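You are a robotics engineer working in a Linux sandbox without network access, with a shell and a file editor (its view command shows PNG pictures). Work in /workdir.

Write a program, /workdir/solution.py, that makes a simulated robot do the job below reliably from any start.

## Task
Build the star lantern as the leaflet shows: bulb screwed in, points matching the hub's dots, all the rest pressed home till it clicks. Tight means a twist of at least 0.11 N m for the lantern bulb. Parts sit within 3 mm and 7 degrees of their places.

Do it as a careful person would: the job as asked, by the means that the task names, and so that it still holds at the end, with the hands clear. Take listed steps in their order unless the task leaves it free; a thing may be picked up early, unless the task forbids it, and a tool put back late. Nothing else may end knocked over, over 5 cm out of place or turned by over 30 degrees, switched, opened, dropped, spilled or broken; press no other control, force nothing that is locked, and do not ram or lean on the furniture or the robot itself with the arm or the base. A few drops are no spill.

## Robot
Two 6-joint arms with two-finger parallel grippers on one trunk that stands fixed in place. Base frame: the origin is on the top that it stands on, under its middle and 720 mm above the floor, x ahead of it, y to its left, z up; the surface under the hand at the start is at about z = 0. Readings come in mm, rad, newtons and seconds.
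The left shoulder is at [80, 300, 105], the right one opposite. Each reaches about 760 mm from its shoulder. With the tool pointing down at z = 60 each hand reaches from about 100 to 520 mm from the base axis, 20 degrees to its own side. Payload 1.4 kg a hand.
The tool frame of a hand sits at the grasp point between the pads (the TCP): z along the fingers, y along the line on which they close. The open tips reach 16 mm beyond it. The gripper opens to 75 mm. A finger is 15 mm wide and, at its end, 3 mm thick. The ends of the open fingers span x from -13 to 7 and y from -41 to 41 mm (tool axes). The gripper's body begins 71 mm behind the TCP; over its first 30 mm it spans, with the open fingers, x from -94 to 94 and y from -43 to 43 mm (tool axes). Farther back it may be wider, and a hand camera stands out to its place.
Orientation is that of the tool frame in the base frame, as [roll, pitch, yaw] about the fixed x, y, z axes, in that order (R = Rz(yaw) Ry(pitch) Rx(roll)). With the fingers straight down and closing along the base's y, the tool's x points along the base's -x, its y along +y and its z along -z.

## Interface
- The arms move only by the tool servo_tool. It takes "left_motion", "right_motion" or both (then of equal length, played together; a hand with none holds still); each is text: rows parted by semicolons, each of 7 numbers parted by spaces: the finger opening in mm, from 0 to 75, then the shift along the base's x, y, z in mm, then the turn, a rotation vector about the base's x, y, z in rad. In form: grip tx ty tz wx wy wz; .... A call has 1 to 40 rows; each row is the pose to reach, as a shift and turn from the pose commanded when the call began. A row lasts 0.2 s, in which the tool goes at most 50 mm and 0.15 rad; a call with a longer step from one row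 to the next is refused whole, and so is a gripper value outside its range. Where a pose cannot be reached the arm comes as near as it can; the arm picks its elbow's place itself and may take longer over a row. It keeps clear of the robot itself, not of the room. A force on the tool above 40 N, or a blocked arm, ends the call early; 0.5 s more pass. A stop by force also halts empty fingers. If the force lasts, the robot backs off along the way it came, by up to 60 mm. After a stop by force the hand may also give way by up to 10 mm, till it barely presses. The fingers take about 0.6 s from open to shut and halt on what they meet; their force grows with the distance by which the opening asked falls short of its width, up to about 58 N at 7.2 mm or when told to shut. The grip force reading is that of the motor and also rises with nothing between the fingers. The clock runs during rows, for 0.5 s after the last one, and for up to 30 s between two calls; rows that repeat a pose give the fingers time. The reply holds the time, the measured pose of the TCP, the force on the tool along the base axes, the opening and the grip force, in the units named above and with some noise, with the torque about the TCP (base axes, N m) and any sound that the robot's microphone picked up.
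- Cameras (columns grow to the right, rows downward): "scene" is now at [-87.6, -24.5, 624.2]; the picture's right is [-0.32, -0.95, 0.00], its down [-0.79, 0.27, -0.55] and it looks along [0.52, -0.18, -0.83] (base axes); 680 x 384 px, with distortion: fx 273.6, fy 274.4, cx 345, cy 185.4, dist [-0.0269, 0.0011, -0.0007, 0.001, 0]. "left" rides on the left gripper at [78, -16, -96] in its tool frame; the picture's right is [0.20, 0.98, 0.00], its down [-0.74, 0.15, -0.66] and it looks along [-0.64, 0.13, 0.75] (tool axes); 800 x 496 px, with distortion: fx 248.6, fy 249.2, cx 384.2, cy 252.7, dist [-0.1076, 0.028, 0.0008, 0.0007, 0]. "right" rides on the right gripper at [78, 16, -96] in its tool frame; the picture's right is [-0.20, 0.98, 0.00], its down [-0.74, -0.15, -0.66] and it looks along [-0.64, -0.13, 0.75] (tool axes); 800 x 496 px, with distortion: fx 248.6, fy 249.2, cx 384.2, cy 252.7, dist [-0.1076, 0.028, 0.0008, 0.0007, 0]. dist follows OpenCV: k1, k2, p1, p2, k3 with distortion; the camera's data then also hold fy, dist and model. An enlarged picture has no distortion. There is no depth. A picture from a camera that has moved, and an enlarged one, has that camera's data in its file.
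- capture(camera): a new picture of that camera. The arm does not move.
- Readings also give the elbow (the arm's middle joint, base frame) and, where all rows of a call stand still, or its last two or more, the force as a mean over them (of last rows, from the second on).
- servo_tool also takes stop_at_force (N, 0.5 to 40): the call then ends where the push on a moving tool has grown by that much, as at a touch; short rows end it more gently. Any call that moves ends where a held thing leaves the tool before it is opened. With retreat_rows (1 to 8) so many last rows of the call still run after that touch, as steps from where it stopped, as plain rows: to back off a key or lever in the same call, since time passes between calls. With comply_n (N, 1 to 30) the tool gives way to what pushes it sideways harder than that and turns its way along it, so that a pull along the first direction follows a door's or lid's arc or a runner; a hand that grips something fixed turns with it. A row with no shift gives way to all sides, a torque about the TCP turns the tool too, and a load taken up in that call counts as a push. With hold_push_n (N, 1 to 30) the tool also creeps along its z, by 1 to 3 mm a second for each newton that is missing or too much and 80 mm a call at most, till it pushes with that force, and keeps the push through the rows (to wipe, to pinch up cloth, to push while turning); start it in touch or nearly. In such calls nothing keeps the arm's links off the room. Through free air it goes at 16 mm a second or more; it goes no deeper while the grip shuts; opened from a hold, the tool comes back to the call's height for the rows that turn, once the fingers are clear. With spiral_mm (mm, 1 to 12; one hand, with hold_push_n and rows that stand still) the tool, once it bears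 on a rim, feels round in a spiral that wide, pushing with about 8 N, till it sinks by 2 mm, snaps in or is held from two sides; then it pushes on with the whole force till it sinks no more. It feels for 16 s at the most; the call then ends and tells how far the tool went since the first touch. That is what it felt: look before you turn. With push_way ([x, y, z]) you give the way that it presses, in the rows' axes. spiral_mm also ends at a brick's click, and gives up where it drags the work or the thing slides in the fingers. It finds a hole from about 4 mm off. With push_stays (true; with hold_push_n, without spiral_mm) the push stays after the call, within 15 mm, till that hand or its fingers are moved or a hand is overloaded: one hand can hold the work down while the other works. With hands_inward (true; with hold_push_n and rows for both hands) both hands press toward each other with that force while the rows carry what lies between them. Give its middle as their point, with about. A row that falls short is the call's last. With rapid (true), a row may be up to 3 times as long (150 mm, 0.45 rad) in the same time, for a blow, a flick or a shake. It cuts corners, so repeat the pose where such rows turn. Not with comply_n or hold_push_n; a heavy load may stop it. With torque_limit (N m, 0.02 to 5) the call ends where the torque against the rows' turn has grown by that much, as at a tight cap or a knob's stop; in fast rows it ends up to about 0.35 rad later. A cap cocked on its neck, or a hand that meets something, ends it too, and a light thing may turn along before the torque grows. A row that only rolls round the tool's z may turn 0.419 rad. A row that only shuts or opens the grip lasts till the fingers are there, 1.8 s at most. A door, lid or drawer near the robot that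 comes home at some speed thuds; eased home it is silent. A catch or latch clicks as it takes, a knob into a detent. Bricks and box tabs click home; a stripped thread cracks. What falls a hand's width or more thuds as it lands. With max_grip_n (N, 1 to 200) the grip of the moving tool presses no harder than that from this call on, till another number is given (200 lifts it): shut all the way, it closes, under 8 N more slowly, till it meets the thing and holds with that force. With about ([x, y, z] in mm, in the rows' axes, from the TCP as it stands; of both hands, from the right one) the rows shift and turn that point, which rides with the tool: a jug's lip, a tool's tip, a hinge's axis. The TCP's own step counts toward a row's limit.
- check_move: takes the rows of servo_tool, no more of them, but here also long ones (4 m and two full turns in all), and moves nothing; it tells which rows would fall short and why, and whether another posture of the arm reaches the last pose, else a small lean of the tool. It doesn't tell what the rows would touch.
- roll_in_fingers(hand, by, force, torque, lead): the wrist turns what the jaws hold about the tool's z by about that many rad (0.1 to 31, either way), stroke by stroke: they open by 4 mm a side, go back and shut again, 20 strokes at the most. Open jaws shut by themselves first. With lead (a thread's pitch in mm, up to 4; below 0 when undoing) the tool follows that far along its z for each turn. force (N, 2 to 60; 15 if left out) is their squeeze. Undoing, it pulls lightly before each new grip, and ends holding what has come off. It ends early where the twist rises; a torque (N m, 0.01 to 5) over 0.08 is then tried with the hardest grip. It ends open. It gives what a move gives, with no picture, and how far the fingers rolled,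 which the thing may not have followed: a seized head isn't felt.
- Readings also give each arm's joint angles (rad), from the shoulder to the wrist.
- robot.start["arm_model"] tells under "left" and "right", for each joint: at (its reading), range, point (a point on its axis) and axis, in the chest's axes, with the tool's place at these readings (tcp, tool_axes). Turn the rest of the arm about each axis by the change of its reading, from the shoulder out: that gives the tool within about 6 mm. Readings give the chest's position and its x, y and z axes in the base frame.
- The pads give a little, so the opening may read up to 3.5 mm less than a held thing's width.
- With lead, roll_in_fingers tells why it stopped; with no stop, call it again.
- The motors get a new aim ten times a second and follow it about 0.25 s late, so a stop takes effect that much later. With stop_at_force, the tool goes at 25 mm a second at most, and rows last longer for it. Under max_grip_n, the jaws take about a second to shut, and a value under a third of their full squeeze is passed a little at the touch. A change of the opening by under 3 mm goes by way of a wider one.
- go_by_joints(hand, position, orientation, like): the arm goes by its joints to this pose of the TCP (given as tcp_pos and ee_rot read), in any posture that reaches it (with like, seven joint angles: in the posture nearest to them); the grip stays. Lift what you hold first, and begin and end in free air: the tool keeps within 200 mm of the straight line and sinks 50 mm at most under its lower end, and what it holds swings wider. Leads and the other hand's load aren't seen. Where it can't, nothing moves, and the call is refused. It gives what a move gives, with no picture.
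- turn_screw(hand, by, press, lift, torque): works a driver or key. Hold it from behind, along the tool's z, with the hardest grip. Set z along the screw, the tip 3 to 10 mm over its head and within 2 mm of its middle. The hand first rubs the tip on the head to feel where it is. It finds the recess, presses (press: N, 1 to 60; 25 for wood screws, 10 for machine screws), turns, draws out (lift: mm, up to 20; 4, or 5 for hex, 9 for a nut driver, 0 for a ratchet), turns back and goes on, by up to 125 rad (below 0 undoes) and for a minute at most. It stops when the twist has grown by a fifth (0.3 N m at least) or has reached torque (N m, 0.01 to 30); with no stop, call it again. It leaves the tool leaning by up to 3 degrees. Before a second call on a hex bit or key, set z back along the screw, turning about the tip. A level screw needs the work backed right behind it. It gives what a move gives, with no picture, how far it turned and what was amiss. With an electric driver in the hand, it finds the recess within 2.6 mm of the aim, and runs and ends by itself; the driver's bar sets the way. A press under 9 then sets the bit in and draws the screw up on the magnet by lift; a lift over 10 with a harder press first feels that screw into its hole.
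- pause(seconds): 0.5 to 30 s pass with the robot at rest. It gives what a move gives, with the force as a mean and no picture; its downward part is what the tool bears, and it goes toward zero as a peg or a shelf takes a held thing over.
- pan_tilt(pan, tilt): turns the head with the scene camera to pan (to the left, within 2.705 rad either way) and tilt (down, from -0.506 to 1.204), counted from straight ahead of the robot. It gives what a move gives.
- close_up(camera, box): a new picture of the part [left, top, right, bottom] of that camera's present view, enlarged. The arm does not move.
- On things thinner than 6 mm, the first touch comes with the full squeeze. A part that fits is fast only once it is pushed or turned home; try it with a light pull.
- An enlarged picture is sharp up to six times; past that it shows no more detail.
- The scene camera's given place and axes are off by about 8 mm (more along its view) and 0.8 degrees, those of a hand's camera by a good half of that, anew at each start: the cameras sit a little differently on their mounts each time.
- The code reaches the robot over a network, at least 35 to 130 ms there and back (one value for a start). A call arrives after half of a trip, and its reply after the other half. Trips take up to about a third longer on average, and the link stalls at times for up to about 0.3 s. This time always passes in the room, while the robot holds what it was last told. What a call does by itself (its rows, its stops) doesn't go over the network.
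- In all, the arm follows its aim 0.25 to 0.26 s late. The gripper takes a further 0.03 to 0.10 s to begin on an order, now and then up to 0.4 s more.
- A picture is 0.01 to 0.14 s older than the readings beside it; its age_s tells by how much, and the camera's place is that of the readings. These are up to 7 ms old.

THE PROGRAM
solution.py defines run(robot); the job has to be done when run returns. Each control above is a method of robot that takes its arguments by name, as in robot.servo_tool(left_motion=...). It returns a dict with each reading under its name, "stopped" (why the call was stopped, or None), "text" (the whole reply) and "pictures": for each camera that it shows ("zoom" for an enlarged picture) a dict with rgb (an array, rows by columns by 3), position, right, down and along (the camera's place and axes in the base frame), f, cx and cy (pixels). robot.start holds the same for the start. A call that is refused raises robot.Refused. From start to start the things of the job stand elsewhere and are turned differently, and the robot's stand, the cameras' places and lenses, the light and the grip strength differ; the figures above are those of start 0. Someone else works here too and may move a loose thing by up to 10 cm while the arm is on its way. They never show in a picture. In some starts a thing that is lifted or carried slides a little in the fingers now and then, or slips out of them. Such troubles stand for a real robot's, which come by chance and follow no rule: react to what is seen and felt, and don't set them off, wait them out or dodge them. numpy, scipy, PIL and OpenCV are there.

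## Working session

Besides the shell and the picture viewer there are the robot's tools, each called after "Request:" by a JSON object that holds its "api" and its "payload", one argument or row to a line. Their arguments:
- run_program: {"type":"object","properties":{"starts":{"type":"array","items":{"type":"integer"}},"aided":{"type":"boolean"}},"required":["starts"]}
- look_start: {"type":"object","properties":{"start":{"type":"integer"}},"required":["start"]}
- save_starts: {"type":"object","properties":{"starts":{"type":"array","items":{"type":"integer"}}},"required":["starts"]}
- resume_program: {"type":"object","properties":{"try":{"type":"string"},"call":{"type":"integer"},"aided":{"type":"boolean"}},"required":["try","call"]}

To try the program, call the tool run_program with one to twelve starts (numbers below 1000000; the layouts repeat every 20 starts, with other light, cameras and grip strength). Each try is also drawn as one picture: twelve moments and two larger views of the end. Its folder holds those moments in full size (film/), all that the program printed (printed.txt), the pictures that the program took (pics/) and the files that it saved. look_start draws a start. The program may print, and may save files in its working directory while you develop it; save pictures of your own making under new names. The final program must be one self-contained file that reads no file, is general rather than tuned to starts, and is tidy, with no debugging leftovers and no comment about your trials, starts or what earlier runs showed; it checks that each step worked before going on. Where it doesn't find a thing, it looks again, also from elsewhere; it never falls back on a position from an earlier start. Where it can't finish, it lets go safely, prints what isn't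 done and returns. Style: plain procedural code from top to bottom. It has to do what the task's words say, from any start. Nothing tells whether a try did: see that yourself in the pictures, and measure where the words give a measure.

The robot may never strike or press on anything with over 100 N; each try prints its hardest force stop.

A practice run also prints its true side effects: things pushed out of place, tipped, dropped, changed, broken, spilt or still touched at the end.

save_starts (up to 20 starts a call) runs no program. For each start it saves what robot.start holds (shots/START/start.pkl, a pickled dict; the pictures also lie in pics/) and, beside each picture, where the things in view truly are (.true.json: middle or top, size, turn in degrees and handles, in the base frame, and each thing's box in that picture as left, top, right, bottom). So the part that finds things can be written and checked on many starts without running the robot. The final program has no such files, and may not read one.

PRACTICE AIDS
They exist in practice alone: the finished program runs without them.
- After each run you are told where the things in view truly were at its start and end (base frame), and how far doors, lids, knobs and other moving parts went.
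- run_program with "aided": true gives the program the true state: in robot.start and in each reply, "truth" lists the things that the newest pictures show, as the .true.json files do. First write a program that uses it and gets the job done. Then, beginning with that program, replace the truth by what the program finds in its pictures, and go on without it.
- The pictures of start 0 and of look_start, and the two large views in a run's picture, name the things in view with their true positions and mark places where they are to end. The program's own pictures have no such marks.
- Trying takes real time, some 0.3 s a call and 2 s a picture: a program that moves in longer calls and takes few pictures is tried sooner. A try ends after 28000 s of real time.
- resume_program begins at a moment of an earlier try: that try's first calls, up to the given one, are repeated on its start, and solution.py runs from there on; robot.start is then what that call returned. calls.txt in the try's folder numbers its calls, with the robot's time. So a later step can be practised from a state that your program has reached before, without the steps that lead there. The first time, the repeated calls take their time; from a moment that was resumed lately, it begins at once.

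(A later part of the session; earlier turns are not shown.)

```bash
cd /workdir/dev; cat c_vis.py d_arm.py
```

```text
from a_geo import *
# ---------------------------------------------------------------- pictures

def ramp(v, zero, one):
    return np.clip((v - np.float32(zero)) / np.float32(one - zero), 0, 1)


def colour_maps(rgb):
    """How well each pixel fits each colour of the kit, from 0 to 1."""
    hue, sat, val = cv2.split(cv2.cvtColor(cv2.GaussianBlur(rgb, (0, 0), 0.8), cv2.COLOR_RGB2HSV))
    hue = np.where(hue > 290, hue - 360, hue)
    lit = ramp(val, 10, 25)

    def band(a, b, c, d, pale, full):
        return ramp(hue, a, b) * ramp(hue, d, c) * ramp(sat, pale, full) * lit

    maps = np.ones((10,) + hue.shape, np.float32)
    maps[GOLD] = band(26, 34, 56, 66, 0.58, 0.72)
    maps[RED] = band(-14, -8, 12, 22, 0.45, 0.62)
    maps[GREEN] = band(62, 85, 170, 190, 0.14, 0.28)
    maps[WHITE] = ramp(sat, 0.45, 0.35) * ramp(val, 70, 110) * (1 - band(60, 75, 170, 190, 0.12, 0.22))
    maps[PINK] = band(-50, -38, -14, -8, 0.35, 0.5)
    maps[BLUE] = band(190, 205, 265, 288, 0.12, 0.28)
    maps[DARK] = ramp(val, 110, 60)
    maps[METAL] = ramp(sat, 0.7, 0.45)
    maps[WOOD] = band(12, 22, 38, 46, 0.25, 0.38) * ramp(sat, 0.74, 0.62)
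    return maps


def make_view(picture):
    rgb = picture["rgb"].astype(np.float32)
    log = np.log(cv2.GaussianBlur(rgb, (0, 0), 0.9) + 14)
    grey = log.mean(2, keepdims=True)
    return dict(f=picture["f"], centre=np.array([picture["cx"], picture["cy"]]), rgb=picture["rgb"],
                size=np.array(rgb.shape[1::-1]), tone=2 * log - 1.3 * grey, maps=colour_maps(rgb))


def pixels(view, points):
    """Pixels of points that are given in the camera's frame."""
    return view["centre"] + view["f"] * points[..., :2] / np.maximum(points[..., 2:], 5)


def facing(points, quads):
    corners = points[quads]
    normals = unit(np.cross(corners[:, 2] - corners[:, 0], corners[:, 3] - corners[:, 1]))
    return normals, np.einsum("ij,ij->i", normals, corners.mean(1)) < -1e-6


def hidden(spots, points, quads, margin):
    """Which spots lie behind one of the quads (all in the camera's frame)."""
    quads = quads[facing(points, quads)[1] & (points[quads, 2].min(1) > 5)]
    if not len(quads) or not len(spots):
        return np.zeros(len(spots), bool)
    flat, aim = points[:, :2] / np.maximum(points[:, 2:], 5), spots[:, :2] / spots[:, 2:]
    low, high = flat[quads].min(1), flat[quads].max(1)
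    i, j = np.nonzero((aim[:, None, 0] >= low[:, 0]) & (aim[:, None, 0] <= high[:, 0]) &
                      (aim[:, None, 1] >= low[:, 1]) & (aim[:, None, 1] <= high[:, 1]))
    covered = np.zeros(len(spots), bool)
    for corners in ([0, 1, 2], [0, 2, 3]):
        tri = quads[j][:, corners]
        d = flat[tri] - aim[i, None]
        e = np.roll(d, -1, 1)
        w = np.roll(d[..., 0] * e[..., 1] - d[..., 1] * e[..., 0], -1, 1)
        total = w.sum(1)
        inside = (w <= 0).all(1) & (total < -1e-12)
        depth = total[inside] / (w[inside] / points[tri[inside], 2]).sum(1)
        covered[i[inside][depth < spots[i[inside], 2] - margin]] = True
    return covered


def outline(view, mesh, T, covers=(), count=420):
    """Spots on the visible edges of a mesh at T (camera frame), with their normals in the picture and the colours
    to be expected on either side."""
    points = apply(T, mesh["points"])
    normals, front = facing(points, mesh["quads"])
    a, b, left, right = mesh["edges"].T
    colour = mesh["colour"]
    bent = np.einsum("ij,ij->i", normals[left], normals[right]) < 0.87
    rim = front[left] != front[right]
    sight = -unit(points[a])
    open_ = np.minimum(np.einsum("ij,ij->i", normals[left], sight), np.einsum("ij,ij->i", normals[right], sight)) > 0.1
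    crease = open_ & mesh["crease"] & (bent | (colour[left] != colour[right]))
    real = np.abs(normals).sum(1) > 0.5
    used = np.flatnonzero((rim | crease) & real[left] & real[right] & (np.minimum(points[a, 2], points[b, 2]) > 10))
    span = pixels(view, points[b[used]]) - pixels(view, points[a[used]])
    ends = np.cumsum(np.linalg.norm(span, axis=1))
    marks = np.arange(1.0, ends[-1], max(3.0, ends[-1] / (1.5 * count))) if len(used) else np.zeros(0)
    k = np.searchsorted(ends, marks)
    edge, part = used[k], 1 - (ends[k] - marks) / np.linalg.norm(span[k], axis=1)
    spots = points[a[edge]] * (1 - part[:, None]) + points[b[edge]] * part[:, None]
    normal = unit(span[k]) @ [[0, -1], [1, 0]]
    inner, outer = np.where(front[left[edge]], colour[left[edge]], ANY), np.where(front[right[edge]], colour[right[edge]], ANY)
    flip = ~front[left[edge]]
    inner, outer, normal[flip] = np.where(flip, outer, inner), np.where(flip, ANY, outer), -normal[flip]
    place = pixels(view, spots)
    keep = ((place > 3) & (place < view["size"] - 4)).all(1)
    aside = np.c_[normal, np.zeros(len(spots))] * spots[:, 2:] / view["f"]
    keep[keep] = ~hidden((spots - aside * rim[edge, None])[keep], points, mesh["quads"], 0.6)
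    for other, U in covers:
        for side in (-4, 4):
            keep[keep] = ~hidden((spots + side * aside)[keep], apply(U, other["points"]), other["quads"], 0.0)
    return dict(spots=apply(inv(T), spots[keep]), normal=normal[keep], inner=inner[keep], outer=outer[keep],
                edge=edge[keep], part=part[keep], share=keep.mean() if len(keep) else 0.0)


def read_at(image, places):
    places = places.astype(np.float32)
    return cv2.remap(image, places[..., 0], places[..., 1], cv2.INTER_LINEAR, borderMode=cv2.BORDER_REPLICATE)


def edge_candidates(view, line, T, reach):
    """Along each spot's normal: where the picture has edges, and how well their colours fit."""
    place, normal = pixels(view, apply(T, line["spots"])), line["normal"]
    steps = np.arange(-reach - 3, reach + 4)
    path = place[:, None] + steps[None, :, None] * normal[:, None]
    side = (normal @ [[0, 1], [-1, 0]])[:, None] * 1.5
    tone = (read_at(view["tone"], path) + read_at(view["tone"], path + side) + read_at(view["tone"], path - side)) / 3
    slope = np.linalg.norm(tone[:, 2:] - tone[:, :-2], axis=2)
    before, here, after = slope[:, 1:-3], slope[:, 2:-2], slope[:, 3:-1]
    offset = steps[3:-3] + np.clip(0.5 * (before - after) / np.minimum(before - 2 * here + after, -1e-6), -0.5, 0.5)
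    fit = np.ones(here.shape, np.float32)
    for colour in np.unique(np.r_[line["inner"], line["outer"]]):
        rows = (line["inner"] == colour) | (line["outer"] == colour)
        if colour != ANY:
            seen = read_at(view["maps"][colour], path[rows])
            inside, outside = np.maximum(seen[:, 6:], seen[:, 5:-1]), np.maximum(seen[:, :-6], seen[:, 1:-5])
            is_in, is_out = (line["inner"][rows] == colour)[:, None], (line["outer"][rows] == colour)[:, None]
            fit[rows] *= np.where(is_in, 0.08 + 0.92 * inside, 1) * np.where(is_out, 0.08 + 0.92 * outside, 1)
            if colour not in (DARK, METAL):
                fit[rows] *= np.where(is_in & ~is_out, 1 - 0.5 * seen[:, :-6], 1)
    worth = np.where((here > before) & (here >= after), ramp(here, 0.012, 0.09) * (0.7 + 0.3 * ramp(here, 0.1, 0.4)), 0)
    return place, offset, worth * fit


def pick_edges(offset, worth, now, width):
    score = worth * np.exp(-0.5 * ((offset - now[:, None]) / width) ** 2)
    rows, best = np.arange(len(now)), score.argmax(1)
    return offset[rows, best] - now, score[rows, best]


def fit_pose(view, mesh, T, stiff=None, reaches=(14, 7, 4), covers=(), prior=None):
    """Moves T (camera frame) till the mesh's edges lie on the picture's. stiff is the information matrix that ties
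    it to the prior, for a shift and turn in the prior's axes. Gives the pose, the share of edges found and the
    information matrix of the picture alone."""
    prior = T if prior is None else prior
    stiff = spread(30, 20) if stiff is None else stiff
    quality, known = 0.0, np.zeros((6, 6))
    for reach in reaches:
        line = outline(view, mesh, T, covers)
        if len(line["spots"]) < 12:
            return T, 0.0, np.zeros((6, 6))
        place, offset, worth = edge_candidates(view, line, T, reach)
        for width in np.geomspace(0.7 * reach, max(1.0, 0.22 * reach), 5):
            points = apply(T, line["spots"])
            miss, weight = pick_edges(offset, worth, ((pixels(view, points) - place) * line["normal"]).sum(1), width)
            pull = np.c_[line["normal"], -(line["normal"] * points[:, :2]).sum(1) / points[:, 2]] * view["f"] / points[:, 2:]
            pull = pull @ T[:3, :3]
            J = np.c_[pull, np.cross(line["spots"], pull)]
            weight = weight * min(1.0, 60 / len(weight)) / max(1.0, 0.5 * width) ** 2
            known = J.T @ (J * weight[:, None])
            off = inv(prior) @ T
            step = np.linalg.solve(known + stiff, J.T @ (weight * miss) - stiff @ np.r_[off[:3, 3], turn_of(off)])
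            T = T @ frame(step[:3], step[3:])
        now = ((pixels(view, apply(T, line["spots"])) - place) * line["normal"]).sum(1)
        quality = float(pick_edges(offset, worth, now, 1.6)[1].mean())
    return T, quality, known


def spread(mm, degrees):
    return np.diag(1 / np.r_[np.broadcast_to(mm, 3), np.radians(np.broadcast_to(degrees, 3))] ** 2)


def paint(view, mesh, T, scale, canvas=None):
    """The mesh at T (camera frame) as a picture of colour numbers."""
    if canvas is None:
        canvas = np.zeros(np.round(view["size"][::-1] * scale).astype(int), np.uint8)
    points = apply(T, mesh["points"])
    shown = np.flatnonzero(facing(points, mesh["quads"])[1] & (points[mesh["quads"], 2].min(1) > 5))
    corners = np.round(((pixels(view, points) + 0.5) * scale - 0.5) * 8).astype(np.int32)[mesh["quads"]]
    for i in shown[np.argsort(-points[mesh["quads"][shown], 2].mean(1))]:
        cv2.fillConvexPoly(canvas, corners[i], int(mesh["colour"][i]), shift=3)
    return canvas


from b_kit import *
from c_vis import *
# ---------------------------------------------------------------- the arms

HANDS = ("left", "right")
MIRROR = {"left": -1, "right": 1}
LOWEST = np.array([-2.0, -1.0, 0.55, -1.535, 0.3, -2.059])
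HIGHEST = np.array([2.0, 2.059, 3.0, 1.535, 2.84, 2.059])
UPPER_ARM, FOREARM, WRIST_LINK, ELBOW_BEND = 264.0, 252.24, 74.1, 0.2402
WRIST_TO_TOOL = np.array([44.0, 0.0, 166.2])
STIFFNESS = np.array([80.0, 80.0, 80.0, 10.0, 10.0, 10.0])
FRICTION_LAG = np.array([4.0, 13.0, 8.0, 8.0, 7.5, 5.0]) * 1e-3
DOWN = np.diag([-1.0, 1.0, -1.0, 1.0])


def shoulder(hand):
    return np.array([60.0, -300.0 * MIRROR[hand], 105.1])


def tool_at(hand, q):
    pitch = q[1] + q[2] + q[3]
    bends = np.array([q[1], q[1] + q[2] - ELBOW_BEND, pitch])
    links = np.array([UPPER_ARM, FOREARM, WRIST_LINK])
    q = np.degrees(q)
    return (shift(*shoulder(hand)) @ spin("z", q[0]) @ shift(20 + links @ np.sin(bends), 0, links @ np.cos(bends)) @
            spin("y", math.degrees(pitch)) @ spin("x", MIRROR[hand] * (q[4] - 90)) @ spin("z", MIRROR[hand] * q[5]) @
            shift(*WRIST_TO_TOOL))


def joints_for(hand, T):
    """The joint angles that put the tool at T (one pose or many); not numbers beyond the arm's length."""
    x, y, z = (T[..., :3, 3] - T[..., :3, :3] @ WRIST_TO_TOOL - shoulder(hand)).T
    swing = np.arctan2(y, x)
    aside = np.cos(swing) * T[..., 1, :3].T - np.sin(swing) * T[..., 0, :3].T
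    pitch = np.arctan2(np.cos(swing) * T[..., 0, 2] + np.sin(swing) * T[..., 1, 2], T[..., 2, 2]) % (2 * np.pi)
    out, up = np.hypot(x, y) - 20 - WRIST_LINK * np.sin(pitch), z - WRIST_LINK * np.cos(pitch)
    cosine = (out * out + up * up - UPPER_ARM ** 2 - FOREARM ** 2) / (2 * UPPER_ARM * FOREARM)
    elbow = np.arccos(np.where(np.abs(cosine) <= 1, cosine, np.nan))
    lift = np.arctan2(out, up) - np.arctan2(FOREARM * np.sin(elbow), UPPER_ARM + FOREARM * np.cos(elbow))
    return np.array([swing, lift, elbow + ELBOW_BEND, pitch - lift - elbow - ELBOW_BEND,
                     np.pi / 2 - MIRROR[hand] * np.arcsin(np.clip(aside[2], -1, 1)), MIRROR[hand] * np.arctan2(aside[0], aside[1])]).T


def joint_room(q):
    """How far the nearest joint is from its limit; below 0 where the arm can't get there."""
    return np.fmax(np.minimum(q - LOWEST, HIGHEST - q).min(-1), -1.0)


def jacobian(hand, q, point):
    """How a point that rides with the tool (tool's frame) shifts, and the tool turns, per rad of each joint."""
    T = tool_at(hand, q)
    columns = []
    for step in np.eye(6) * 1e-5:
        U = tool_at(hand, q + step)
        W = U[:3, :3] @ T[:3, :3].T
        columns.append(np.r_[apply(U, point) - apply(T, point), W[2, 1], W[0, 2], W[1, 0]] / 1e-5)
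    return np.array(columns).T


# ---------------------------------------------------------------- calibration
# One vector holds what differs from the readings: for each arm its joints' offsets, their sag under weight and its
# camera's seat; the scene camera's seat; and the hub's x, y and yaw. Every sight of the hub refines it.

OFFSET = {"left": slice(0, 6), "right": slice(16, 22)}
SAG = {"left": slice(6, 10), "right": slice(22, 26)}
SEAT = {"left": slice(10, 16), "right": slice(26, 32), "scene": slice(32, 38)}
HUB_PLACE = slice(38, 41)


def first_doubts():
    arm = np.r_[np.radians([1.5, 2, 2, 3, 3, 3]), np.radians([1, 1, 1.5, 1.5]), 5, 5, 6, np.radians([0.5] * 3)]
    return np.diag(np.r_[arm, arm, 6, 6, 10, np.radians([0.7] * 3), 30, 30, 0.1] ** 2)


def joint_errors(hand, q, cal):
    _, lift, elbow, wrist, side, _ = q.T
    forearm, pitch = np.sin(lift + elbow - ELBOW_BEND), np.sin(lift + elbow + wrist)
    levers = np.array([np.sin(lift) + 0.7 * forearm + 0.3 * pitch, forearm + 0.4 * pitch, pitch, -np.cos(side)]).T
    return cal[OFFSET[hand]] + (cal[SAG[hand]] * levers) @ np.eye(6)[1:5]


def true_tool(hand, q, cal):
    return tool_at(hand, q + joint_errors(hand, q, cal))


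def true_joints(hand, T, cal):
    """The readings at which the tool truly is at T."""
    q = joints_for(hand, T)
    return q - joint_errors(hand, q - cal[OFFSET[hand]], cal)


def hub_pose(cal):
    x, y, yaw = cal[HUB_PLACE]
    return shift(x, y, BOARD_TOP) @ spin("z", math.degrees(yaw))


def camera_pose(view, cal):
    seat = frame(cal[SEAT[view["camera"]]][:3], cal[SEAT[view["camera"]]][3:])
    if view["camera"] == "scene":
        return view["given"] @ seat
    return true_tool(view["camera"], view["joints"], cal) @ view["mount"] @ seat


def learn(job, view, expected, seen, known, play):
    """Refines the calibration by a pose that was seen in a view. expected gives that pose for a calibration, known is
    the picture's information, and play tells whether the joints' backlash lies in between."""
    def miss(cal):
        off = inv(seen) @ expected(cal)
        return np.r_[off[:3, 3], turn_of(off)]

    cal = job["cal"]
    for _ in range(2):
        here = miss(cal)
        J = np.array([(miss(cal + step) - here) / 1e-5 for step in np.eye(len(cal)) * 1e-5]).T
        noise = np.linalg.inv(known + spread(50, 30)) + np.linalg.inv(spread(0.3, 0.1))
        if play:
            noise += J[:, OFFSET[view["camera"]]] @ J[:, OFFSET[view["camera"]]].T * 0.003 ** 2
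        gain = job["doubts"] @ J.T @ np.linalg.inv(J @ job["doubts"] @ J.T + noise)
        cal = job["cal"] - gain @ (here + J @ (job["cal"] - cal))
    job["cal"], job["doubts"] = cal, job["doubts"] - gain @ J @ job["doubts"]
    view["pose"] = camera_pose(view, cal)


def learn_from_hub(job, view, seen, known):
    learn(job, view, lambda cal: inv(camera_pose(view, cal)) @ hub_pose(cal), seen, known, view["camera"] != "scene")


# ---------------------------------------------------------------- moving

def read_pose(reading, hand):
    T = shift(*reading[hand + "_tcp_pos"])
    T[:3, :3] = Rotation.from_euler("xyz", reading[hand + "_ee_rot"]).as_matrix()
    return T


def joints(job, hand):
    return joints_for(hand, read_pose(job["reading"], hand))


def tool(job, hand):
    return true_tool(hand, joints(job, hand), job["cal"])


def gap(job, hand):
    return job["reading"][hand + "_finger_gap"]


def listen(job, reply):
    job["clicks"] += any(line.startswith("heard") and ("snap" in line or "click" in line) for line in reply["text"].splitlines())
    dbg_reading(job, reply)
    return reply


def take_reading(job, reading):
    job["reading"] = listen(job, reading)
    return reading


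def play_rows(job, hand, aims, grip=None, **options):
    """Commands a row of joint aims. The commanded pose is kept as its lead over the readings."""
    arm = job[hand]
    grips = np.broadcast_to(np.clip(arm["grip"] if grip is None else grip, 0, 75), len(aims))
    before = joints(job, hand)
    origin = tool_at(hand, before + arm["lead"])
    rows = []
    for aim, opening in zip(aims, grips):
        T = tool_at(hand, aim)
        rows.append(" ".join("%.4f" % v for v in (opening, *(T[:3, 3] - origin[:3, 3]), *turn_of(T @ inv(origin)))))
    reading = take_reading(job, job["robot"].servo_tool(**{hand + "_motion": ";".join(rows)}, **options))
    arm["grip"] = float(grips[-1])
    arm["lead"] = np.zeros(6) if reading["stopped"] else aims[-1] - joints(job, hand)
    return reading


def glide(job, hand, path, grip=None, mm=45.0, rad=0.13, ease=True, **options):
    """Moves through free air along a path of joint angles, each joint led by what its friction holds it back."""
    arm = job[hand]
    start = joints(job, hand)
    fine = np.vstack([np.linspace(a, b, 2 + int(np.abs(b - a).max() / 0.02))[1:] for a, b in zip([start, *path], path)])
    leads, lead, last = [], np.clip(arm["lead"], -1.3 * FRICTION_LAG, 1.3 * FRICTION_LAG), start
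    for q in fine:
        lead = np.where(np.abs(q - last) > 2e-4 + 0.04 * np.abs(q - last).max(), np.sign(q - last) * FRICTION_LAG, lead)
        leads.append(lead)
        last = q
    aims = np.vstack([start + arm["lead"], fine + leads])
    poses = np.array([tool_at(hand, q) for q in aims])
    turns = np.arccos(np.clip((np.einsum("ijk,ijk->i", poses[1:, :3, :3], poses[:-1, :3, :3]) - 1) / 2, -1, 1))
    clock = np.r_[0, np.cumsum(np.maximum(np.linalg.norm(np.diff(poses[:, :3, 3], axis=0), axis=1) / mm, turns / rad) + 1e-9)]
    ticks = np.linspace(0, clock[-1], 1 + math.ceil(clock[-1]))[1:]
    if ease and clock[-1] > 0.5:
        ticks = np.r_[ticks[:-1], clock[-1] - 0.25 * ticks[0], clock[-1]]
    rows = np.array([np.interp(ticks, clock, aims[:, j]) for j in range(6)]).T
    for piece in np.array_split(rows, math.ceil(len(rows) * max(rad / 2.8, 1 / 40))):
        if play_rows(job, hand, piece, grip, **options)["stopped"]:
            return False
    went = joints(job, hand) - start
    trust = np.where(np.abs(went) > 0.06, 0.6, 0.2 * (np.abs(went) > 0.003))
    arm["lead"] = np.clip(arm["lead"] + trust * (leads[-1] - arm["lead"]), -2.5 * FRICTION_LAG, 2.5 * FRICTION_LAG)
    return True


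def line_to(job, hand, T):
    """Joint angles along the straight way from the tool's true pose to T; None if the arm can't follow it."""
    now = tool(job, hand)
    way, turn = T[:3, 3] - now[:3, 3], turn_of(T @ inv(now))
    path = [true_joints(hand, shift(*way * k) @ turned(now, turn * k, now[:3, 3]), job["cal"])
            for k in np.linspace(0, 1, 2 + int(norm(way) / 15 + norm(turn) / 0.1))[1:]]
    return path if min(map(joint_room, path)) > min(0.01, joint_room(joints(job, hand)) - 0.01) else None


def bear_on(job, hand, steps, point, grip=None, **options):
    """Moves in touch with the work. Each step gives the tool's pose, the force that a point of it (tool's frame) is to
    put on the work, and the rows that it takes. The soft joints are led by the torque of that force."""
    aims, last = [joints(job, hand) + job[hand]["lead"]], joints(job, hand)
    lag = np.clip(job[hand]["lead"], -FRICTION_LAG, FRICTION_LAG)
    for T, force, rows in steps:
        q = true_joints(hand, T, job["cal"])
        if joint_room(q) < 0.005:
            return False
        lag = np.where(np.abs(q - last) > 0.001, np.sign(q - last) * FRICTION_LAG, lag)
        aim = q + lag + jacobian(hand, q, point)[:3].T @ force / 1000 / STIFFNESS
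        aims += list(np.linspace(aims[-1], aim, 1 + max(rows, math.ceil(np.abs(aim - aims[-1]).sum() / 0.1)))[1:])
        last = q
    return not play_rows(job, hand, aims[1:], grip, **options)["stopped"]


def set_grip(job, hand, opening, rows=1, **options):
    return play_rows(job, hand, [joints(job, hand) + job[hand]["lead"]] * rows, opening, **options)


# ---------------------------------------------------------------- looking

def given_pose(picture):
    pose = np.eye(4)
    pose[:3] = np.c_[picture["right"], picture["down"], picture["along"], picture["position"]]
    return frame(pose[:3, 3], turn_of(pose))


def camera_now(job, camera):
    """A view without a picture: where the camera is at present."""
    view = dict(camera=camera, given=job["scene_pose"])
    if camera != "scene":
        view.update(joints=joints(job, camera), mount=job[camera]["mount"])
    view["pose"] = camera_pose(view, job["cal"])
    return view


def enlarge(job, camera, low, high):
    """A view of this box of the camera's picture, at most six times enlarged."""
    size = np.array(job["robot"].start["pictures"][camera]["rgb"].shape[1::-1])
    low, high = np.maximum(low, 0), np.minimum(high, size)
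    if (high - low < 8).any():
        return None
    half = np.maximum(high - low, size / 6) / 2
    middle = np.clip((low + high) / 2, half, size - half)
    box = [int(v) for v in (*np.ceil(middle - half), *np.floor(middle + half))]
    picture = listen(job, job["robot"].close_up(camera=camera, box=box))["pictures"]["zoom"]
    if camera == "scene":
        job["scene_pose"] = given_pose(picture)
    view = dict(camera_now(job, camera), **make_view(picture))
    dbg_view(job, view, picture)
    return view


def look(job, camera, points, margin):
    """An enlarged view that holds the points (base frame) with a margin in mm; None if they are out of sight."""
    lens = job["robot"].start["pictures"][camera]
    local = apply(inv(camera_now(job, camera)["pose"]), np.reshape(points, (-1, 3)))
    local = local[local[:, 2] > 15]
    if not len(local):
        return None
    flat = local[:, :2] / local[:, 2:]
    flat = np.vstack([flat + s * margin / local[:, 2:] for s in (-1, 1)])
    r2 = np.minimum((flat ** 2).sum(1, keepdims=True), 3)
    place = flat * (1 + lens["dist"][0] * r2 + lens["dist"][1] * r2 ** 2) * lens["f"] + [lens["cx"], lens["cy"]]
    return enlarge(job, camera, place.min(0), place.max(0))


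def scene_view(job, place, width):
    """Turns the head to a place and takes a view that is about so many mm wide there."""
    lens = job["robot"].start["pictures"]["scene"]
    x, y, z = sight = np.asarray(place, float) - [lens["position"][0], 0, lens["position"][2]]
    take_reading(job, job["robot"].pan_tilt(pan=math.atan2(y, x), tilt=min(1.2, math.atan2(-z, math.hypot(x, y)))))
    half = np.array([0.5, 0.283]) * lens["f"] * width / norm(sight)
    return enlarge(job, "scene", [lens["cx"], lens["cy"]] - half, [lens["cx"], lens["cy"]] + half)
```

```bash
cd /workdir/dev; cat e_find.py f_plan.py
```

```text
from d_arm import *
# ---------------------------------------------------------------- finding things

KEY_COLOUR = {"hub": WHITE, "dome": WHITE, "ring": GOLD, "red point": RED, "green point": GREEN, "yellow point": GOLD,
              "tassel": PINK, "loop": GOLD, "battery": BLUE, "bulb": WHITE}
BLOB_SIZE = {"hub": 36, "dome": 26, "ring": 32, "red point": 17, "green point": 17, "yellow point": 17, "tassel": 9,
             "loop": 8, "battery": 5, "bulb": 7}
WAYS = {kind: ways_to_lie(kind) for kind in MESH}


def middle_of(kind, pose):
    return apply(pose, MIDDLE[kind])


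def ground_at(job, place):
    local = apply(inv(hub_pose(job["cal"])), place)
    return BOARD_TOP * (((abs(local[..., 0] - 2) < 160) & (abs(local[..., 1]) < 380)) | (not job["hub_found"]))


def height_over_ground(job, kind, pose):
    points = apply(pose, MESH[kind]["points"])
    return float((points[:, 2] - ground_at(job, points)).min()) - on_stand(job, kind, middle_of(kind, pose))


def on_stand(job, kind, place):
    return 16.0 * (kind == "loop" and norm(apply(inv(hub_pose(job["cal"])), place)[:2] - [-107, -330]) < 30)


def placed_meshes(job, but=None):
    """Meshes and poses (base frame) of the hub and of the known parts that no hand holds."""
    things = [(MESH[part["kind"]], pose_of(job, part)) for part in job["parts"] if part is not but and part["state"] != "held"]
    return things + [(HUB, hub_pose(job["cal"]))] * job["hub_found"]


def pose_of(job, part):
    """A loose part's pose is kept in the base frame, a held one's in the tool's and a mounted one's in the hub's."""
    if part["state"] == "held":
        return tool(job, part["hand"]) @ part["pose"]
    return hub_pose(job["cal"]) @ part["pose"] if part["state"] == "mounted" else part["pose"]


def finger_cover(job, view):
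    if view["camera"] == "scene":
        return []
    return [(finger_mesh(gap(job, view["camera"])), tool(job, view["camera"]))]


def refit(view, mesh, pose, mm, degrees, covers=(), reaches=(14, 7, 4), axes=np.eye(4), about=(0, 0, 0)):
    """Fits a mesh near a pose (base frame). mm and degrees tell how far its point `about` may be off along the axes."""
    to_camera = inv(view["pose"])
    R = axes[:3, :3].T @ pose[:3, :3]
    A = np.block([[R, R @ np.cross(np.eye(3), about).T], [np.zeros((3, 3)), R]])
    T, quality, known = fit_pose(view, mesh, to_camera @ pose, A.T @ spread(mm, degrees) @ A, reaches,
                                 [(other, to_camera @ U) for other, U in covers])
    dbg_fit(view, mesh, T, covers, quality)
    return view["pose"] @ T, quality, known


def match(view, kind, poses, reach, covers=(), level=True):
    """Slides the part's coloured outline, in each of the poses, over the picture by up to reach mm.
    Gives scores and poses, the best first. With level the poses keep their height, else their distance."""
    local = apply(inv(view["pose"]), middle_of(kind, poses[0]))
    if local[2] < 20:
        return []
    step, half = RADIUS[kind] / 26, 34
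    pad = math.ceil(reach / step)
    aim = frame(turn=turn_between([0, 0, 1], local))
    f = norm(local) / step
    small, wide = [dict(f=f, centre=np.full(2, n - 0.5), size=np.full(2, 2 * n)) for n in (half, half + pad)]
    grid = np.arange(2 * (half + pad)) - (half + pad - 0.5)
    path = pixels(view, apply(aim, np.stack([*np.meshgrid(grid, grid), np.full((len(grid),) * 2, f)], -1))).astype(np.float32)
    to_camera = inv(view["pose"] @ aim)
    seen = ((path >= 0) & (path < view["size"])).all(-1)
    for other, U in covers:
        seen &= paint(wide, other, to_camera @ U, 1) == 0
    mesh = MESH[kind]
    if "point" in kind:
        mesh = dict(mesh, colour=np.full(len(mesh["colour"]), KEY_COLOUR[kind]))
    maps = {colour: np.where(seen, read_at(view["maps"][colour], path), np.float32(0.3))
            for colour in np.unique(mesh["colour"]) if colour not in (DARK, METAL)}
    results = []
    for pose in poses:
        labels = paint(small, mesh, to_camera @ pose, 1)
        rim = (cv2.dilate(labels, np.ones((7, 7), np.uint8)) > 0) & (labels == 0)
        areas = {colour: max(1, np.count_nonzero(labels == colour)) for colour in maps}
        total = sum(area ** 0.7 for area in areas.values())
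        score = sum(cv2.matchTemplate(maps[colour], ((labels == colour) / area - rim / max(1, rim.sum())).astype(np.float32),
                                      cv2.TM_CCORR) * area ** 0.7 / total for colour, area in areas.items())
        row, column = np.unravel_index(score.argmax(), score.shape)
        middle, eye = middle_of(kind, pose), view["pose"][:3, 3]
        ray = apply(inv(to_camera), apply(to_camera, middle) + np.array([column - pad, row - pad, 0]) * step) - eye
        if level and ray[2] < -1:
            ray *= (middle[2] - eye[2]) / ray[2]
        results.append((float(score.max()), shift(*(eye + ray - middle)) @ pose))
    return sorted(results, key=lambda result: -result[0])


def laid_at(job, kind, place):
    """For each attitude, the poses in which a part may lie at a place."""
    base = shift(place[0], place[1], ground_at(job, place) + on_stand(job, kind, place))
    return [[base @ way for way in ways] for ways in WAYS[kind]]


def fit_resting(job, view, kind, pose, covers, reaches=(14, 7, 4), lateral=8.0):
    """Fits a part that rests on the table or the board, and settles it there along the line of sight."""
    upright = kind in ("bulb", "battery", "tassel") and abs(pose[2, 0 if kind == "tassel" else 2]) > 0.9
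    degrees = (1.5, 1.5, 20) if upright or kind == "hub" else (8, 8, 20)
    axes = np.eye(4)
    if kind == "tassel" and not upright:
        axes, degrees = spin("z", yaw_of(pose)), (25, 5, 20)
    pose, quality, known = refit(view, MESH[kind], pose, (lateral, lateral, 2.5), degrees, covers, reaches, axes, MIDDLE[kind])
    ray = middle_of(kind, pose) - view["pose"][:3, 3]
    drop = np.clip(height_over_ground(job, kind, pose), -30, 30)
    if view["camera"] != "scene":
        drop *= 0.5 * math.exp(-(drop / 8) ** 2)
    return shift(*ray * drop / max(-ray[2], 0.3 * norm(ray))) @ pose, quality, known


def recognise(job, view, kind, place, reach, but=None):
    """Looks for a part that lies anyhow within reach of a place. Gives how sure that is, and the pose."""
    covers = finger_cover(job, view)
    expected = [[but["pose"]]] if but and norm(middle_of(kind, but["pose"]) - place) < 1 else []
    groups = [match(view, kind, poses, reach, covers) for poses in laid_at(job, kind, place)]
    if not all(groups):
        return 0.0, None
    top, found = max((group[0] for group in groups), key=lambda guess: guess[0])
    found = middle_of(kind, found)
    if abs(ground_at(job, found) - ground_at(job, place)) > 1:
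        groups += [match(view, kind, poses, 15, covers) for poses in laid_at(job, kind, found)]
    pixel = view["f"] / norm(np.asarray(place) - view["pose"][:3, 3])
    reaches = [int(np.clip(pixel * RADIUS[kind] * share, least, 30)) for share, least in ((0.2, 6), (0.1, 5), (0.03, 4))]
    near = [(mesh, U) for mesh, U in placed_meshes(job, but) if 25 < norm(U[:3, 3] - place) < 120]
    best = 0.0, None
    for group in [match(view, kind, poses, reach, covers) for poses in expected] + groups:
        for score, pose in group[:4 if kind == "hub" else 2]:
            if score > max(0.3, top - 0.2, group[0][0] - 0.1) and norm(middle_of(kind, pose) - found) < 25:
                pose, quality, _ = fit_resting(job, view, kind, pose, covers + near, reaches)
                score = max([0.0] + [score for score, _ in match(view, kind, [pose], 1, covers)])
                sure = math.sqrt(quality * score) - 0.04 * (kind in ROUND and pose[2, 2] < 0.5)
                dbg_note("   guess", kind, "score %.2f quality %.2f sure %.2f" % (score, quality, sure), middle_of(kind, pose).round(1), pose[2, :3].round(2))
                if sure > best[0]:
                    best = sure, pose
    return best


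def likely_places(job, view, kind, but=None):
    """Where the picture has unexplained patches of the part's colour and size."""
    spacing = max(2.0, BLOB_SIZE[kind] / 4)
    xs, ys = np.meshgrid(np.arange(-40, 780, spacing), np.arange(-800, 800, spacing), indexing="ij")
    grid = np.stack([xs, ys, np.full(xs.shape, 6 + MIDDLE[kind][2])], -1)
    local = apply(inv(view["pose"]), grid)
    taken = np.zeros(view["size"][::-1], np.uint8)
    for mesh, U in placed_meshes(job, but) + finger_cover(job, view):
        paint(view, mesh, inv(view["pose"]) @ U, 1, taken)
    colour = view["maps"][KEY_COLOUR[kind]] * (cv2.dilate(taken, np.ones((5, 5), np.uint8)) == 0)
    path = pixels(view, local)
    inside = ((path >= 0) & (path < view["size"])).all(-1) & (local[..., 2] > 20)
    top = read_at(colour, path) * inside
    near, far = [cv2.GaussianBlur(top, (0, 0), k * BLOB_SIZE[kind] / spacing) for k in (0.7, 1.6)]
    strength = near - far
    peaks = (strength >= cv2.dilate(strength, np.ones((7, 7)))) & (strength > 0.12)
    places = grid[peaks][np.argsort(-strength[peaks])]
    if job["hub_found"]:
        places = [place for place in places if open_ground(apply(inv(hub_pose(job["cal"])), place))]
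    return places[:8]


def open_ground(place):
    """Whether a part can lie at this place (hub's frame)."""
    x, y, _ = place
    return x < FAR_WALL and abs(y) < SIDE_WALL and not any(x0 + 8 < x and y0 + 8 < y < y1 - 8 for x0, y0, y1 in (LEAFLET, SHIRT))


def missing(job, kind):
    return sum(step == kind for step, _ in STEPS) - sum(part["kind"] == kind for part in job["parts"])


def find_in(job, view, kind, but=None):
    """Parts of a kind in a view that are not known yet, each checked in an enlarged picture."""
    guesses = [match(view, kind, sum(laid_at(job, kind, place), [])[::3 if kind == "tassel" else 1], 0.5 * RADIUS[kind] + 5,
                     finger_cover(job, view)) for place in likely_places(job, view, kind, but)]
    for score, pose in sorted((guess[0] for guess in guesses if guess), key=lambda guess: -guess[0])[:4]:
        place = middle_of(kind, pose)
        known = [middle_of(part["kind"], pose_of(job, part)) for part in job["parts"] if part is not but and part["kind"] == kind]
        known += [other for sort, other in job["mirages"] if sort == kind and view["camera"] == "scene"]
        if score < 0.4 or any(norm(other - place) < 0.8 * RADIUS[kind] * (kind != "tassel") + 2 for other in known):
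            continue
        close = look(job, view["camera"], place, RADIUS[kind] + 15)
        sure, pose = recognise(job, close, kind, place, 12, but) if close else (0, None)
        if sure > 0.5 and all(norm(other - middle_of(kind, pose)) > 10 for other in known):
            yield pose


def take_stock(job, view):
    for kind in KEY_COLOUR:
        if view and missing(job, kind) > 0:
            for pose in find_in(job, view, kind):
                job["parts"].append(dict(kind=kind, pose=pose, state="loose"))
                if not missing(job, kind):
                    break
from e_find import *
# ---------------------------------------------------------------- grasps

def finger_back(z):
    return np.interp(z, [-71, -58, -40, -12, 16], [-88, -75, -51, -26.5, -5])


def fan(kind, centre, width, depth, floor, pitches, steepest, axes=np.eye(4), slacks=(), cost=0.0):
    """Grasps that close on one pair of faces, pitched about the closing line. The tips pass the centre by depth. Those
    pitched by steepest at most may mount the part, and keep above floor. Grasps with the same key hold the part alike;
    a slack is a lean that the part follows as the pads close."""
    grasps = []
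    for side in (0,) if kind in ROUND else (0, 180):
        for pitch in pitches:
            hold = shift(*centre) @ axes @ spin("z", side) @ spin("y", pitch) @ DOWN @ shift(-1, 0, depth - 16)
            final = abs(pitch) <= steepest
            if final:
                hold = shift(z=max(0.0, floor - apply(hold, [[-5, 0, 16], [7, 0, 16]])[:, 2].min())) @ hold
            x, y, z = apply(inv(hold), MESH[kind]["points"]).T
            if ((abs(abs(y) - width / 2 - 8) < 6.5) & (z < 15.7) & (x < 8) & (x > finger_back(z))).any():
                continue
            for turn in range(0, 360, 15) if kind in ROUND else [0]:
                for lean in (0, *slacks, *(-slack for slack in slacks)):
                    pose = spin("z", turn) @ hold
                    grasps.append(dict(key=(width, round(yaw_of(axes)) + side, pitch), hold=pose, width=width, final=final, lean=lean,
                                       tool=turned(pose, axes[:3, 0] * math.radians(lean), centre), centre=apply(inv(pose), centre),
                                       cost=cost + abs(lean) / 5))
    return grasps


def eye_grasps(kind, pitches):
    """Grasps on the square eye with one finger over its stem. Their pitch rolls the part about its length."""
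    return [grasp for pitch in pitches
            for grasp in fan(kind, (0, 0, 5), 13.7, 0.7 - abs(pitch) / 28, 0, [pitch], 45, spin("z", 90), cost=2.0)]


GRASPS = {kind: fan(kind, (5.5, 0, 10), 54, 4.5, 5.5, (0, -12, 12, -24, 24, -33, 33, -40, 40), 25, slacks=(6, 12))
          for kind in ("red point", "yellow point", "green point")}
GRASPS["bulb"] = fan("bulb", (0, 0, 21), 18, 5, 14, (0, -15, 15, -30, 30, -50, 50, -90, 90, -70, 70), 50)
GRASPS["battery"] = fan("battery", (0, 0, 22), 12, 4, 16, (0, -15, 15, -30, 30, -50, 50, -90, 90, -70, 70), 50)
GRASPS["ring"] = fan("ring", (0, 0, 13), 71.2, 6, 6, (0, -15, 15, -30, 30), 30)
GRASPS["dome"] = fan("dome", (0, 0, 51.5), 17.4, 4.5, 47, (0, -15, 15, -30, 30), 30)
GRASPS["loop"] = (fan("loop", (0, 0, 5.5), 13.7, 3, 2.5, (0, -15, 15, -30, 30), 30, slacks=(8,)) +
                  eye_grasps("loop", (0, -15, 15, -30, 30)))
GRASPS["tassel"] = (fan("tassel", (0, 0, 5.5), 13.7, 3, 2.5, range(-180, 180, 12), 36, slacks=(12, 24)) +
                    eye_grasps("tassel", range(-54, 55, 9)) +
                    fan("tassel", (0, 0, 5), 9.2, 3, 0, range(-180, 180, 12), -1, spin("x", 90), slacks=(12, 24)))
TOOLS = {kind: np.array([grasp["tool"] for grasp in grasps]) for kind, grasps in GRASPS.items()}

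# ---------------------------------------------------------------- room to move

CELL, CORNER, TALL = 2.0, np.array([-400.0, -1000.0]), 2000.0
FOLDED = np.array([0.0, -0.25, 1.75, 1.35, math.pi / 2, 0.0])
LANTERN = join(*(moved(MESH[kind], seat) for kind, seat in STEPS))


@functools.lru_cache(maxsize=None)
def gripper_points(hand, width, opening, margin):
    """Points on the gripper, grown by a margin, and in the space that its fingers sweep between two openings."""
    def span(a, b, step):
        return np.linspace(a, b, 2 + int((b - a) / step))

    points = []
    for z in (16, 11, 5, -3, -12, -22, -33, -45, -58):
        more = margin + 0.04 * (16 - z)
        thick = np.interp(z, [-58, -40, -12, 16], [27, 16.9, 6.3, 2.2])
        points += [(x, s * y, z) for x in span(finger_back(z) - more, 7 + more, 9) for s in (-1, 1)
                   for y in span(width / 2 + 1, opening / 2 + thick + more, 9)]
    more = margin + 1
    side = max(43, opening / 2 + 27) + more
    points += [(x, y, z) for x in span(-94 - more, 10 + more, 15) for y in span(-side, side, 15) for z in (-71 + more, -105)]
    points += [(x, 16 * MIRROR[hand] + y, z) for x, z in ((35, -90), (62, -100), (78, -93), (94 + more, -82 + more), (112 + more, -100), (80, -135))
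               for y in (-25 - more, 0, 25 + more)]
    points += [(-44 + 45 * math.cos(a), 45 * math.sin(a), z) for a in np.arange(8) * math.pi / 4 for z in (-130, -200)]
    return np.array(points)


def height_map(job, hand, but=None, more=()):
    """The height of whatever a hand has to keep above, cell by cell."""
    H = hub_pose(job["cal"])
    patches = []
    for mesh, U in placed_meshes(job, but) + [(BOARD, H), *more]:
        corners = apply(U, mesh["points"])[mesh["quads"]]
        patches += zip(corners[:, :, 2].max(1), corners)

    def block(x0, x1, y0, y1, top, T=H):
        patches.append((top, apply(T, [[x0, y0, 0], [x1, y0, 0], [x1, y1, 0], [x0, y1, 0]])))

    def column(T, r, top):
        patches.append((top, apply(T, [[r * math.cos(a), r * math.sin(a), 0] for a in np.arange(12) * math.pi / 6])))

    for k in range(20):
        block(LEAFLET[0] + 4.8 * k, FAR_WALL, *LEAFLET[1:], 13.3 * (k + 1))
    for inset, top in ((0, 25), (25, 50), (50, 75)):
        block(SHIRT[0] + inset, FAR_WALL, SHIRT[1] + inset / 2, SHIRT[2] - inset / 2, top)
    block(FAR_WALL, 1500, -1500, 1500, TALL)
    block(-1500, 1500, -1500, -SIDE_WALL, TALL)
    block(-1500, 1500, SIDE_WALL + 100, 1500, TALL)
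    column(shift(5), 66, 40)
    column(shift(-5), 50, TALL)
    for arm in HANDS:
        at = shift(*shoulder(arm))
        block(-36, 36, -101, 101, 6, at)
        column(at, 45, 150)
        if arm != hand and "parking" in job[arm]:
            block(-110, 300, -85, 85, TALL, at @ spin("z", math.degrees(job[arm]["parking"][0])))
    heights = np.zeros((1000, 700), np.float32)
    for top, corners in sorted(patches, key=lambda patch: patch[0]):
        cv2.fillConvexPoly(heights, np.round((corners[:, :2] - CORNER) / CELL * 8).astype(np.int32), float(top), shift=3)
    return heights


def clearance(heights, points):
    column, row = np.clip(np.round((points[:, :2] - CORNER) / CELL).astype(int), 0, [699, 999]).T
    return float((points[:, 2] - heights[row, column]).min())


def off_upper_arm(hand, q, points):
    """The least distance of points from the arm's own upper link."""
    out = np.array([math.cos(q[0]), math.sin(q[0]), 0])
    along = out * math.sin(q[1]) + [0, 0, math.cos(q[1])]
    relative = points - shoulder(hand) - 20 * out
    return float(np.linalg.norm(relative - np.clip(relative @ along, 0, UPPER_ARM)[:, None] * along, axis=1).min())


def reach_costs(job, hand, poses, widths):
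    """How awkward it is for an arm to bring its fingers to each pose, round things of these widths (without end where
    it can't), and the poses, raised a little where the tips would touch the ground."""
    lean = np.degrees(np.arccos(np.clip(-poses[:, 2, 2], -1, 1)))
    tips = np.stack([poses[:, :3] @ [x, 0, 16, 1] + s * (widths[:, None] / 2 + 5) * poses[:, :3, 1] for x in (-5, 7) for s in (-1, 1)])
    lift = np.maximum(0.0, 1.5 - (tips[..., 2] - ground_at(job, tips)).min(0))
    poses = poses.copy()
    poses[:, 2, 3] += lift
    room = np.minimum(*(joint_room(true_joints(hand, shift(z=z) @ poses, job["cal"])) + z / 1000 for z in (0, 30)))
    costs = 4 * np.maximum(0.0, 1 - room / 0.3) + 0.5 * lift + lean / 15
    for arm, U in job["failures"]:
        costs += 5 * (arm == hand) * (np.linalg.norm((U - poses)[:, :3] * [40, 40, 40, 1], axis=(1, 2)) < 25)
    return np.where((lean < 75) & (lift < 4) & (room > 0.05), costs, np.inf), poses


def room_cost(job, hand, T, width, heights):
    """What it costs that the gripper is hemmed in at T, and how wide it may open there."""
    q = true_joints(hand, T, job["cal"])
    for cost, slack, margin in ((0, 8, 5), (1.5, 5, 2.5), (4, 3, 1)):
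        opening = min(75.0, width + 2 * slack)
        points = apply(T, gripper_points(hand, width, opening, margin))
        if clearance(heights, points) > 0 and off_upper_arm(hand, q, points) > 36:
            return cost, opening
    return math.inf, None


def best_grasps(job, kind, pose, maps, mounting=False):
    """For each hand and way to hold the part at this pose: the cheapest grasp."""
    table = {}
    grasps = GRASPS[kind]
    own = np.array([math.inf if mounting and (grasp["lean"] or not grasp["final"]) else grasp["cost"] for grasp in grasps])
    for hand in HANDS:
        costs, goals = reach_costs(job, hand, pose @ TOOLS[kind], np.array([grasp["width"] for grasp in grasps]))
        costs += own
        for i in np.argsort(costs)[:np.isfinite(costs).sum()]:
            key = hand, grasps[i]["key"]
            best = table[key]["cost"] if key in table else math.inf
            if costs[i] < best:
                more, opening = room_cost(job, hand, goals[i], grasps[i]["width"], maps[hand])
                if costs[i] + more < best:
                    table[key] = dict(grasps[i], hand=hand, cost=costs[i] + more, goal=goals[i], opening=opening, part=pose)
    return table


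def resting_places(job, part):
    """Poses on free, flat spots beside the lantern where a part may be put down to be taken anew."""
    kind = part["kind"]
    heights = np.minimum(*(height_map(job, hand, part, [(LANTERN, hub_pose(job["cal"]))]) for hand in HANDS))
    free = []
    reach = int((min(RADIUS[kind], 45) + 18) / CELL)
    for x in range(130, 540, 20):
        for y in range(-560, 561, 20):
            column, row = ((np.array([x, y]) - CORNER) / CELL).astype(int)
            patch = heights[row - reach:row + reach, column - reach:column + reach]
            if np.ptp(patch) < 1 and patch.max() < 10:
                free.append((x, y, float(patch.max())))
    spots = []
    for wish in ((300, 0), (200, 0), (400, 0), (300, -130), (300, 130), (380, -300), (380, 300), (480, -150), (480, 150), (330, -480)):
        left = [spot for spot in free if all(math.dist(spot, other) > 50 for other in spots)]
        spots += [min(left, key=lambda spot: math.dist(spot[:2], wish))] if left else []
    attitudes = [] if kind == "bulb" else [WAYS[kind][0][0]]
    if kind in ("bulb", "battery") and part["pose"][2, 2] < 0.5 or kind == "tassel":
        attitudes.append(WAYS[kind][-1][0])
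    if kind == "tassel" and abs(part["pose"][2, 1]) > 0.7:
        attitudes.append(WAYS[kind][1 if part["pose"][2, 1] > 0 else 2][0])
    return [shift(*spot) @ spin("z", yaw) @ attitude for spot in spots for attitude in attitudes
            for yaw in ([0] if kind in ROUND and attitude[2, 2] > 0.5 else range(0, 360, 30))]


def plan(job, part, seat, aside=False):
    """The next grasp on a loose part, and where to take the part: to its seat or, if no one grasp serves for both or it
    is only to be put aside, to a resting place on the way. None if there is no way."""
    kind = part["kind"]
    maps = {hand: height_map(job, hand, part) for hand in HANDS}
    picks = best_grasps(job, kind, part["pose"], maps)
    direct = {key: (put["cost"], put, True) for key, put in best_grasps(job, kind, hub_pose(job["cal"]) @ seat, maps, True).items()}
    by_rest = {}

    def cheapest(table, *onwards):
        return min(((table[key]["cost"] + onward[key][0], key, onward[key]) for onward in onwards for key in table if key in onward),
                   default=(math.inf, None, None), key=lambda way: way[0])

    if picks and (aside or cheapest(picks, direct)[0] > 13):
        tables = [best_grasps(job, kind, pose, maps) for pose in resting_places(job, part)]
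        for table in tables * 3:
            rest = min(cheapest(table, direct, by_rest)[0], 100 if aside else math.inf) + 8
            for key, put in table.items():
                if not put["lean"] and put["cost"] + rest < by_rest.get(key, [math.inf])[0]:
                    by_rest[key] = put["cost"] + rest, put, False
    cost, key, onward = cheapest(picks, by_rest, {} if aside else direct)
    return key and dict(cost=cost, part=part, pick=picks[key], put=onward[1], mounts=onward[2])


def in_the_way(job, part, kind, seat):
    """Whether a loose part lies so near a seat that it would hinder the work there or be shut in."""
    footprint = np.ones((500, 500), np.uint8)
    for corners in apply(seat, MESH[kind]["points"])[MESH[kind]["quads"]]:
        cv2.fillConvexPoly(footprint, np.round(corners[:, :2] + 250).astype(np.int32), 0)
    points = apply(inv(hub_pose(job["cal"])) @ part["pose"], MESH[part["kind"]]["points"])
    column, row = np.clip(np.round(points[:, :2] + 250).astype(int), 0, 499).T
    return cv2.distanceTransform(footprint, cv2.DIST_L2, 3)[row, column].min() < 10


def raised(job, hand, T, height):
    """T lifted by as much of the height as the arm can reach."""
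    for lift in np.linspace(height, 0, 8):
        if joint_room(true_joints(hand, shift(z=lift) @ T, job["cal"])) > 0.03:
            break
    return shift(z=lift) @ T


def route(job, hand, goal, heights, load=np.zeros((0, 3))):
    """Joint angles along a free way to the goal (joint angles): straight, or higher up, or by the folded posture."""
    cal, start = job["cal"], joints(job, hand)
    opening = 5.0 * math.ceil(max(gap(job, hand), job[hand]["grip"]) / 5)

    def above(q, height):
        T = true_tool(hand, q, cal)
        top = raised(job, hand, T, max(0.0, height - T[2, 3]))[2, 3] - T[2, 3]
        return [q] + [true_joints(hand, shift(z=z) @ T, cal) for z in np.linspace(0, top, 5)[1:] if top > 1]

    def off_trunk(q):
        return np.r_[MIRROR[hand] * min(MIRROR[hand] * q[0], 0.8), q[1:]]

    def worst(path, margin):
        points = np.vstack([gripper_points(hand, opening, opening, margin), load])
        fine = np.vstack([np.linspace(a, b, 2 + int(np.abs(b - a).max() / 0.05)) for a, b in zip(path, path[1:])])
        return min(clearance(heights, apply(true_tool(hand, q, cal), points)) for q in fine)

    for margin in (10, 1):
        ways = []
        for height, detour in ((0, 0), (90, 0), (115, 0), (145, 0), (115, 1), (145, 1), (115, 2), (145, 2), (180, 0), (180, 2)):
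            up, down = above(start, height), above(goal, height)[::-1]
            a, b = off_trunk(up[-1]), off_trunk(down[0])
            between = [[], [a, b], [a, np.r_[a[0], FOLDED[1:5], a[5]], np.r_[b[0], FOLDED[1:5], b[5]], b]][detour]
            ways.append((worst([up[-1], *between, down[0]], margin), up[1:] + between + down))
            if ways[-1][0] > 12:
                break
        room, path = max(ways, key=lambda way: way[0])
        if room > -1:
            return path
    return None


def choose_parking(job, hand):
    """The folded posture, swung as far outward as the room allows."""
    heights = height_map(job, hand)
    for swing in np.arange(1.2, -0.5, -0.1):
        q = FOLDED + [-MIRROR[hand] * swing, 0, 0, 0, 0, 0]
        if clearance(heights, apply(tool_at(hand, q), gripper_points(hand, 75, 75, 40))) > 0:
            break
    return q
```

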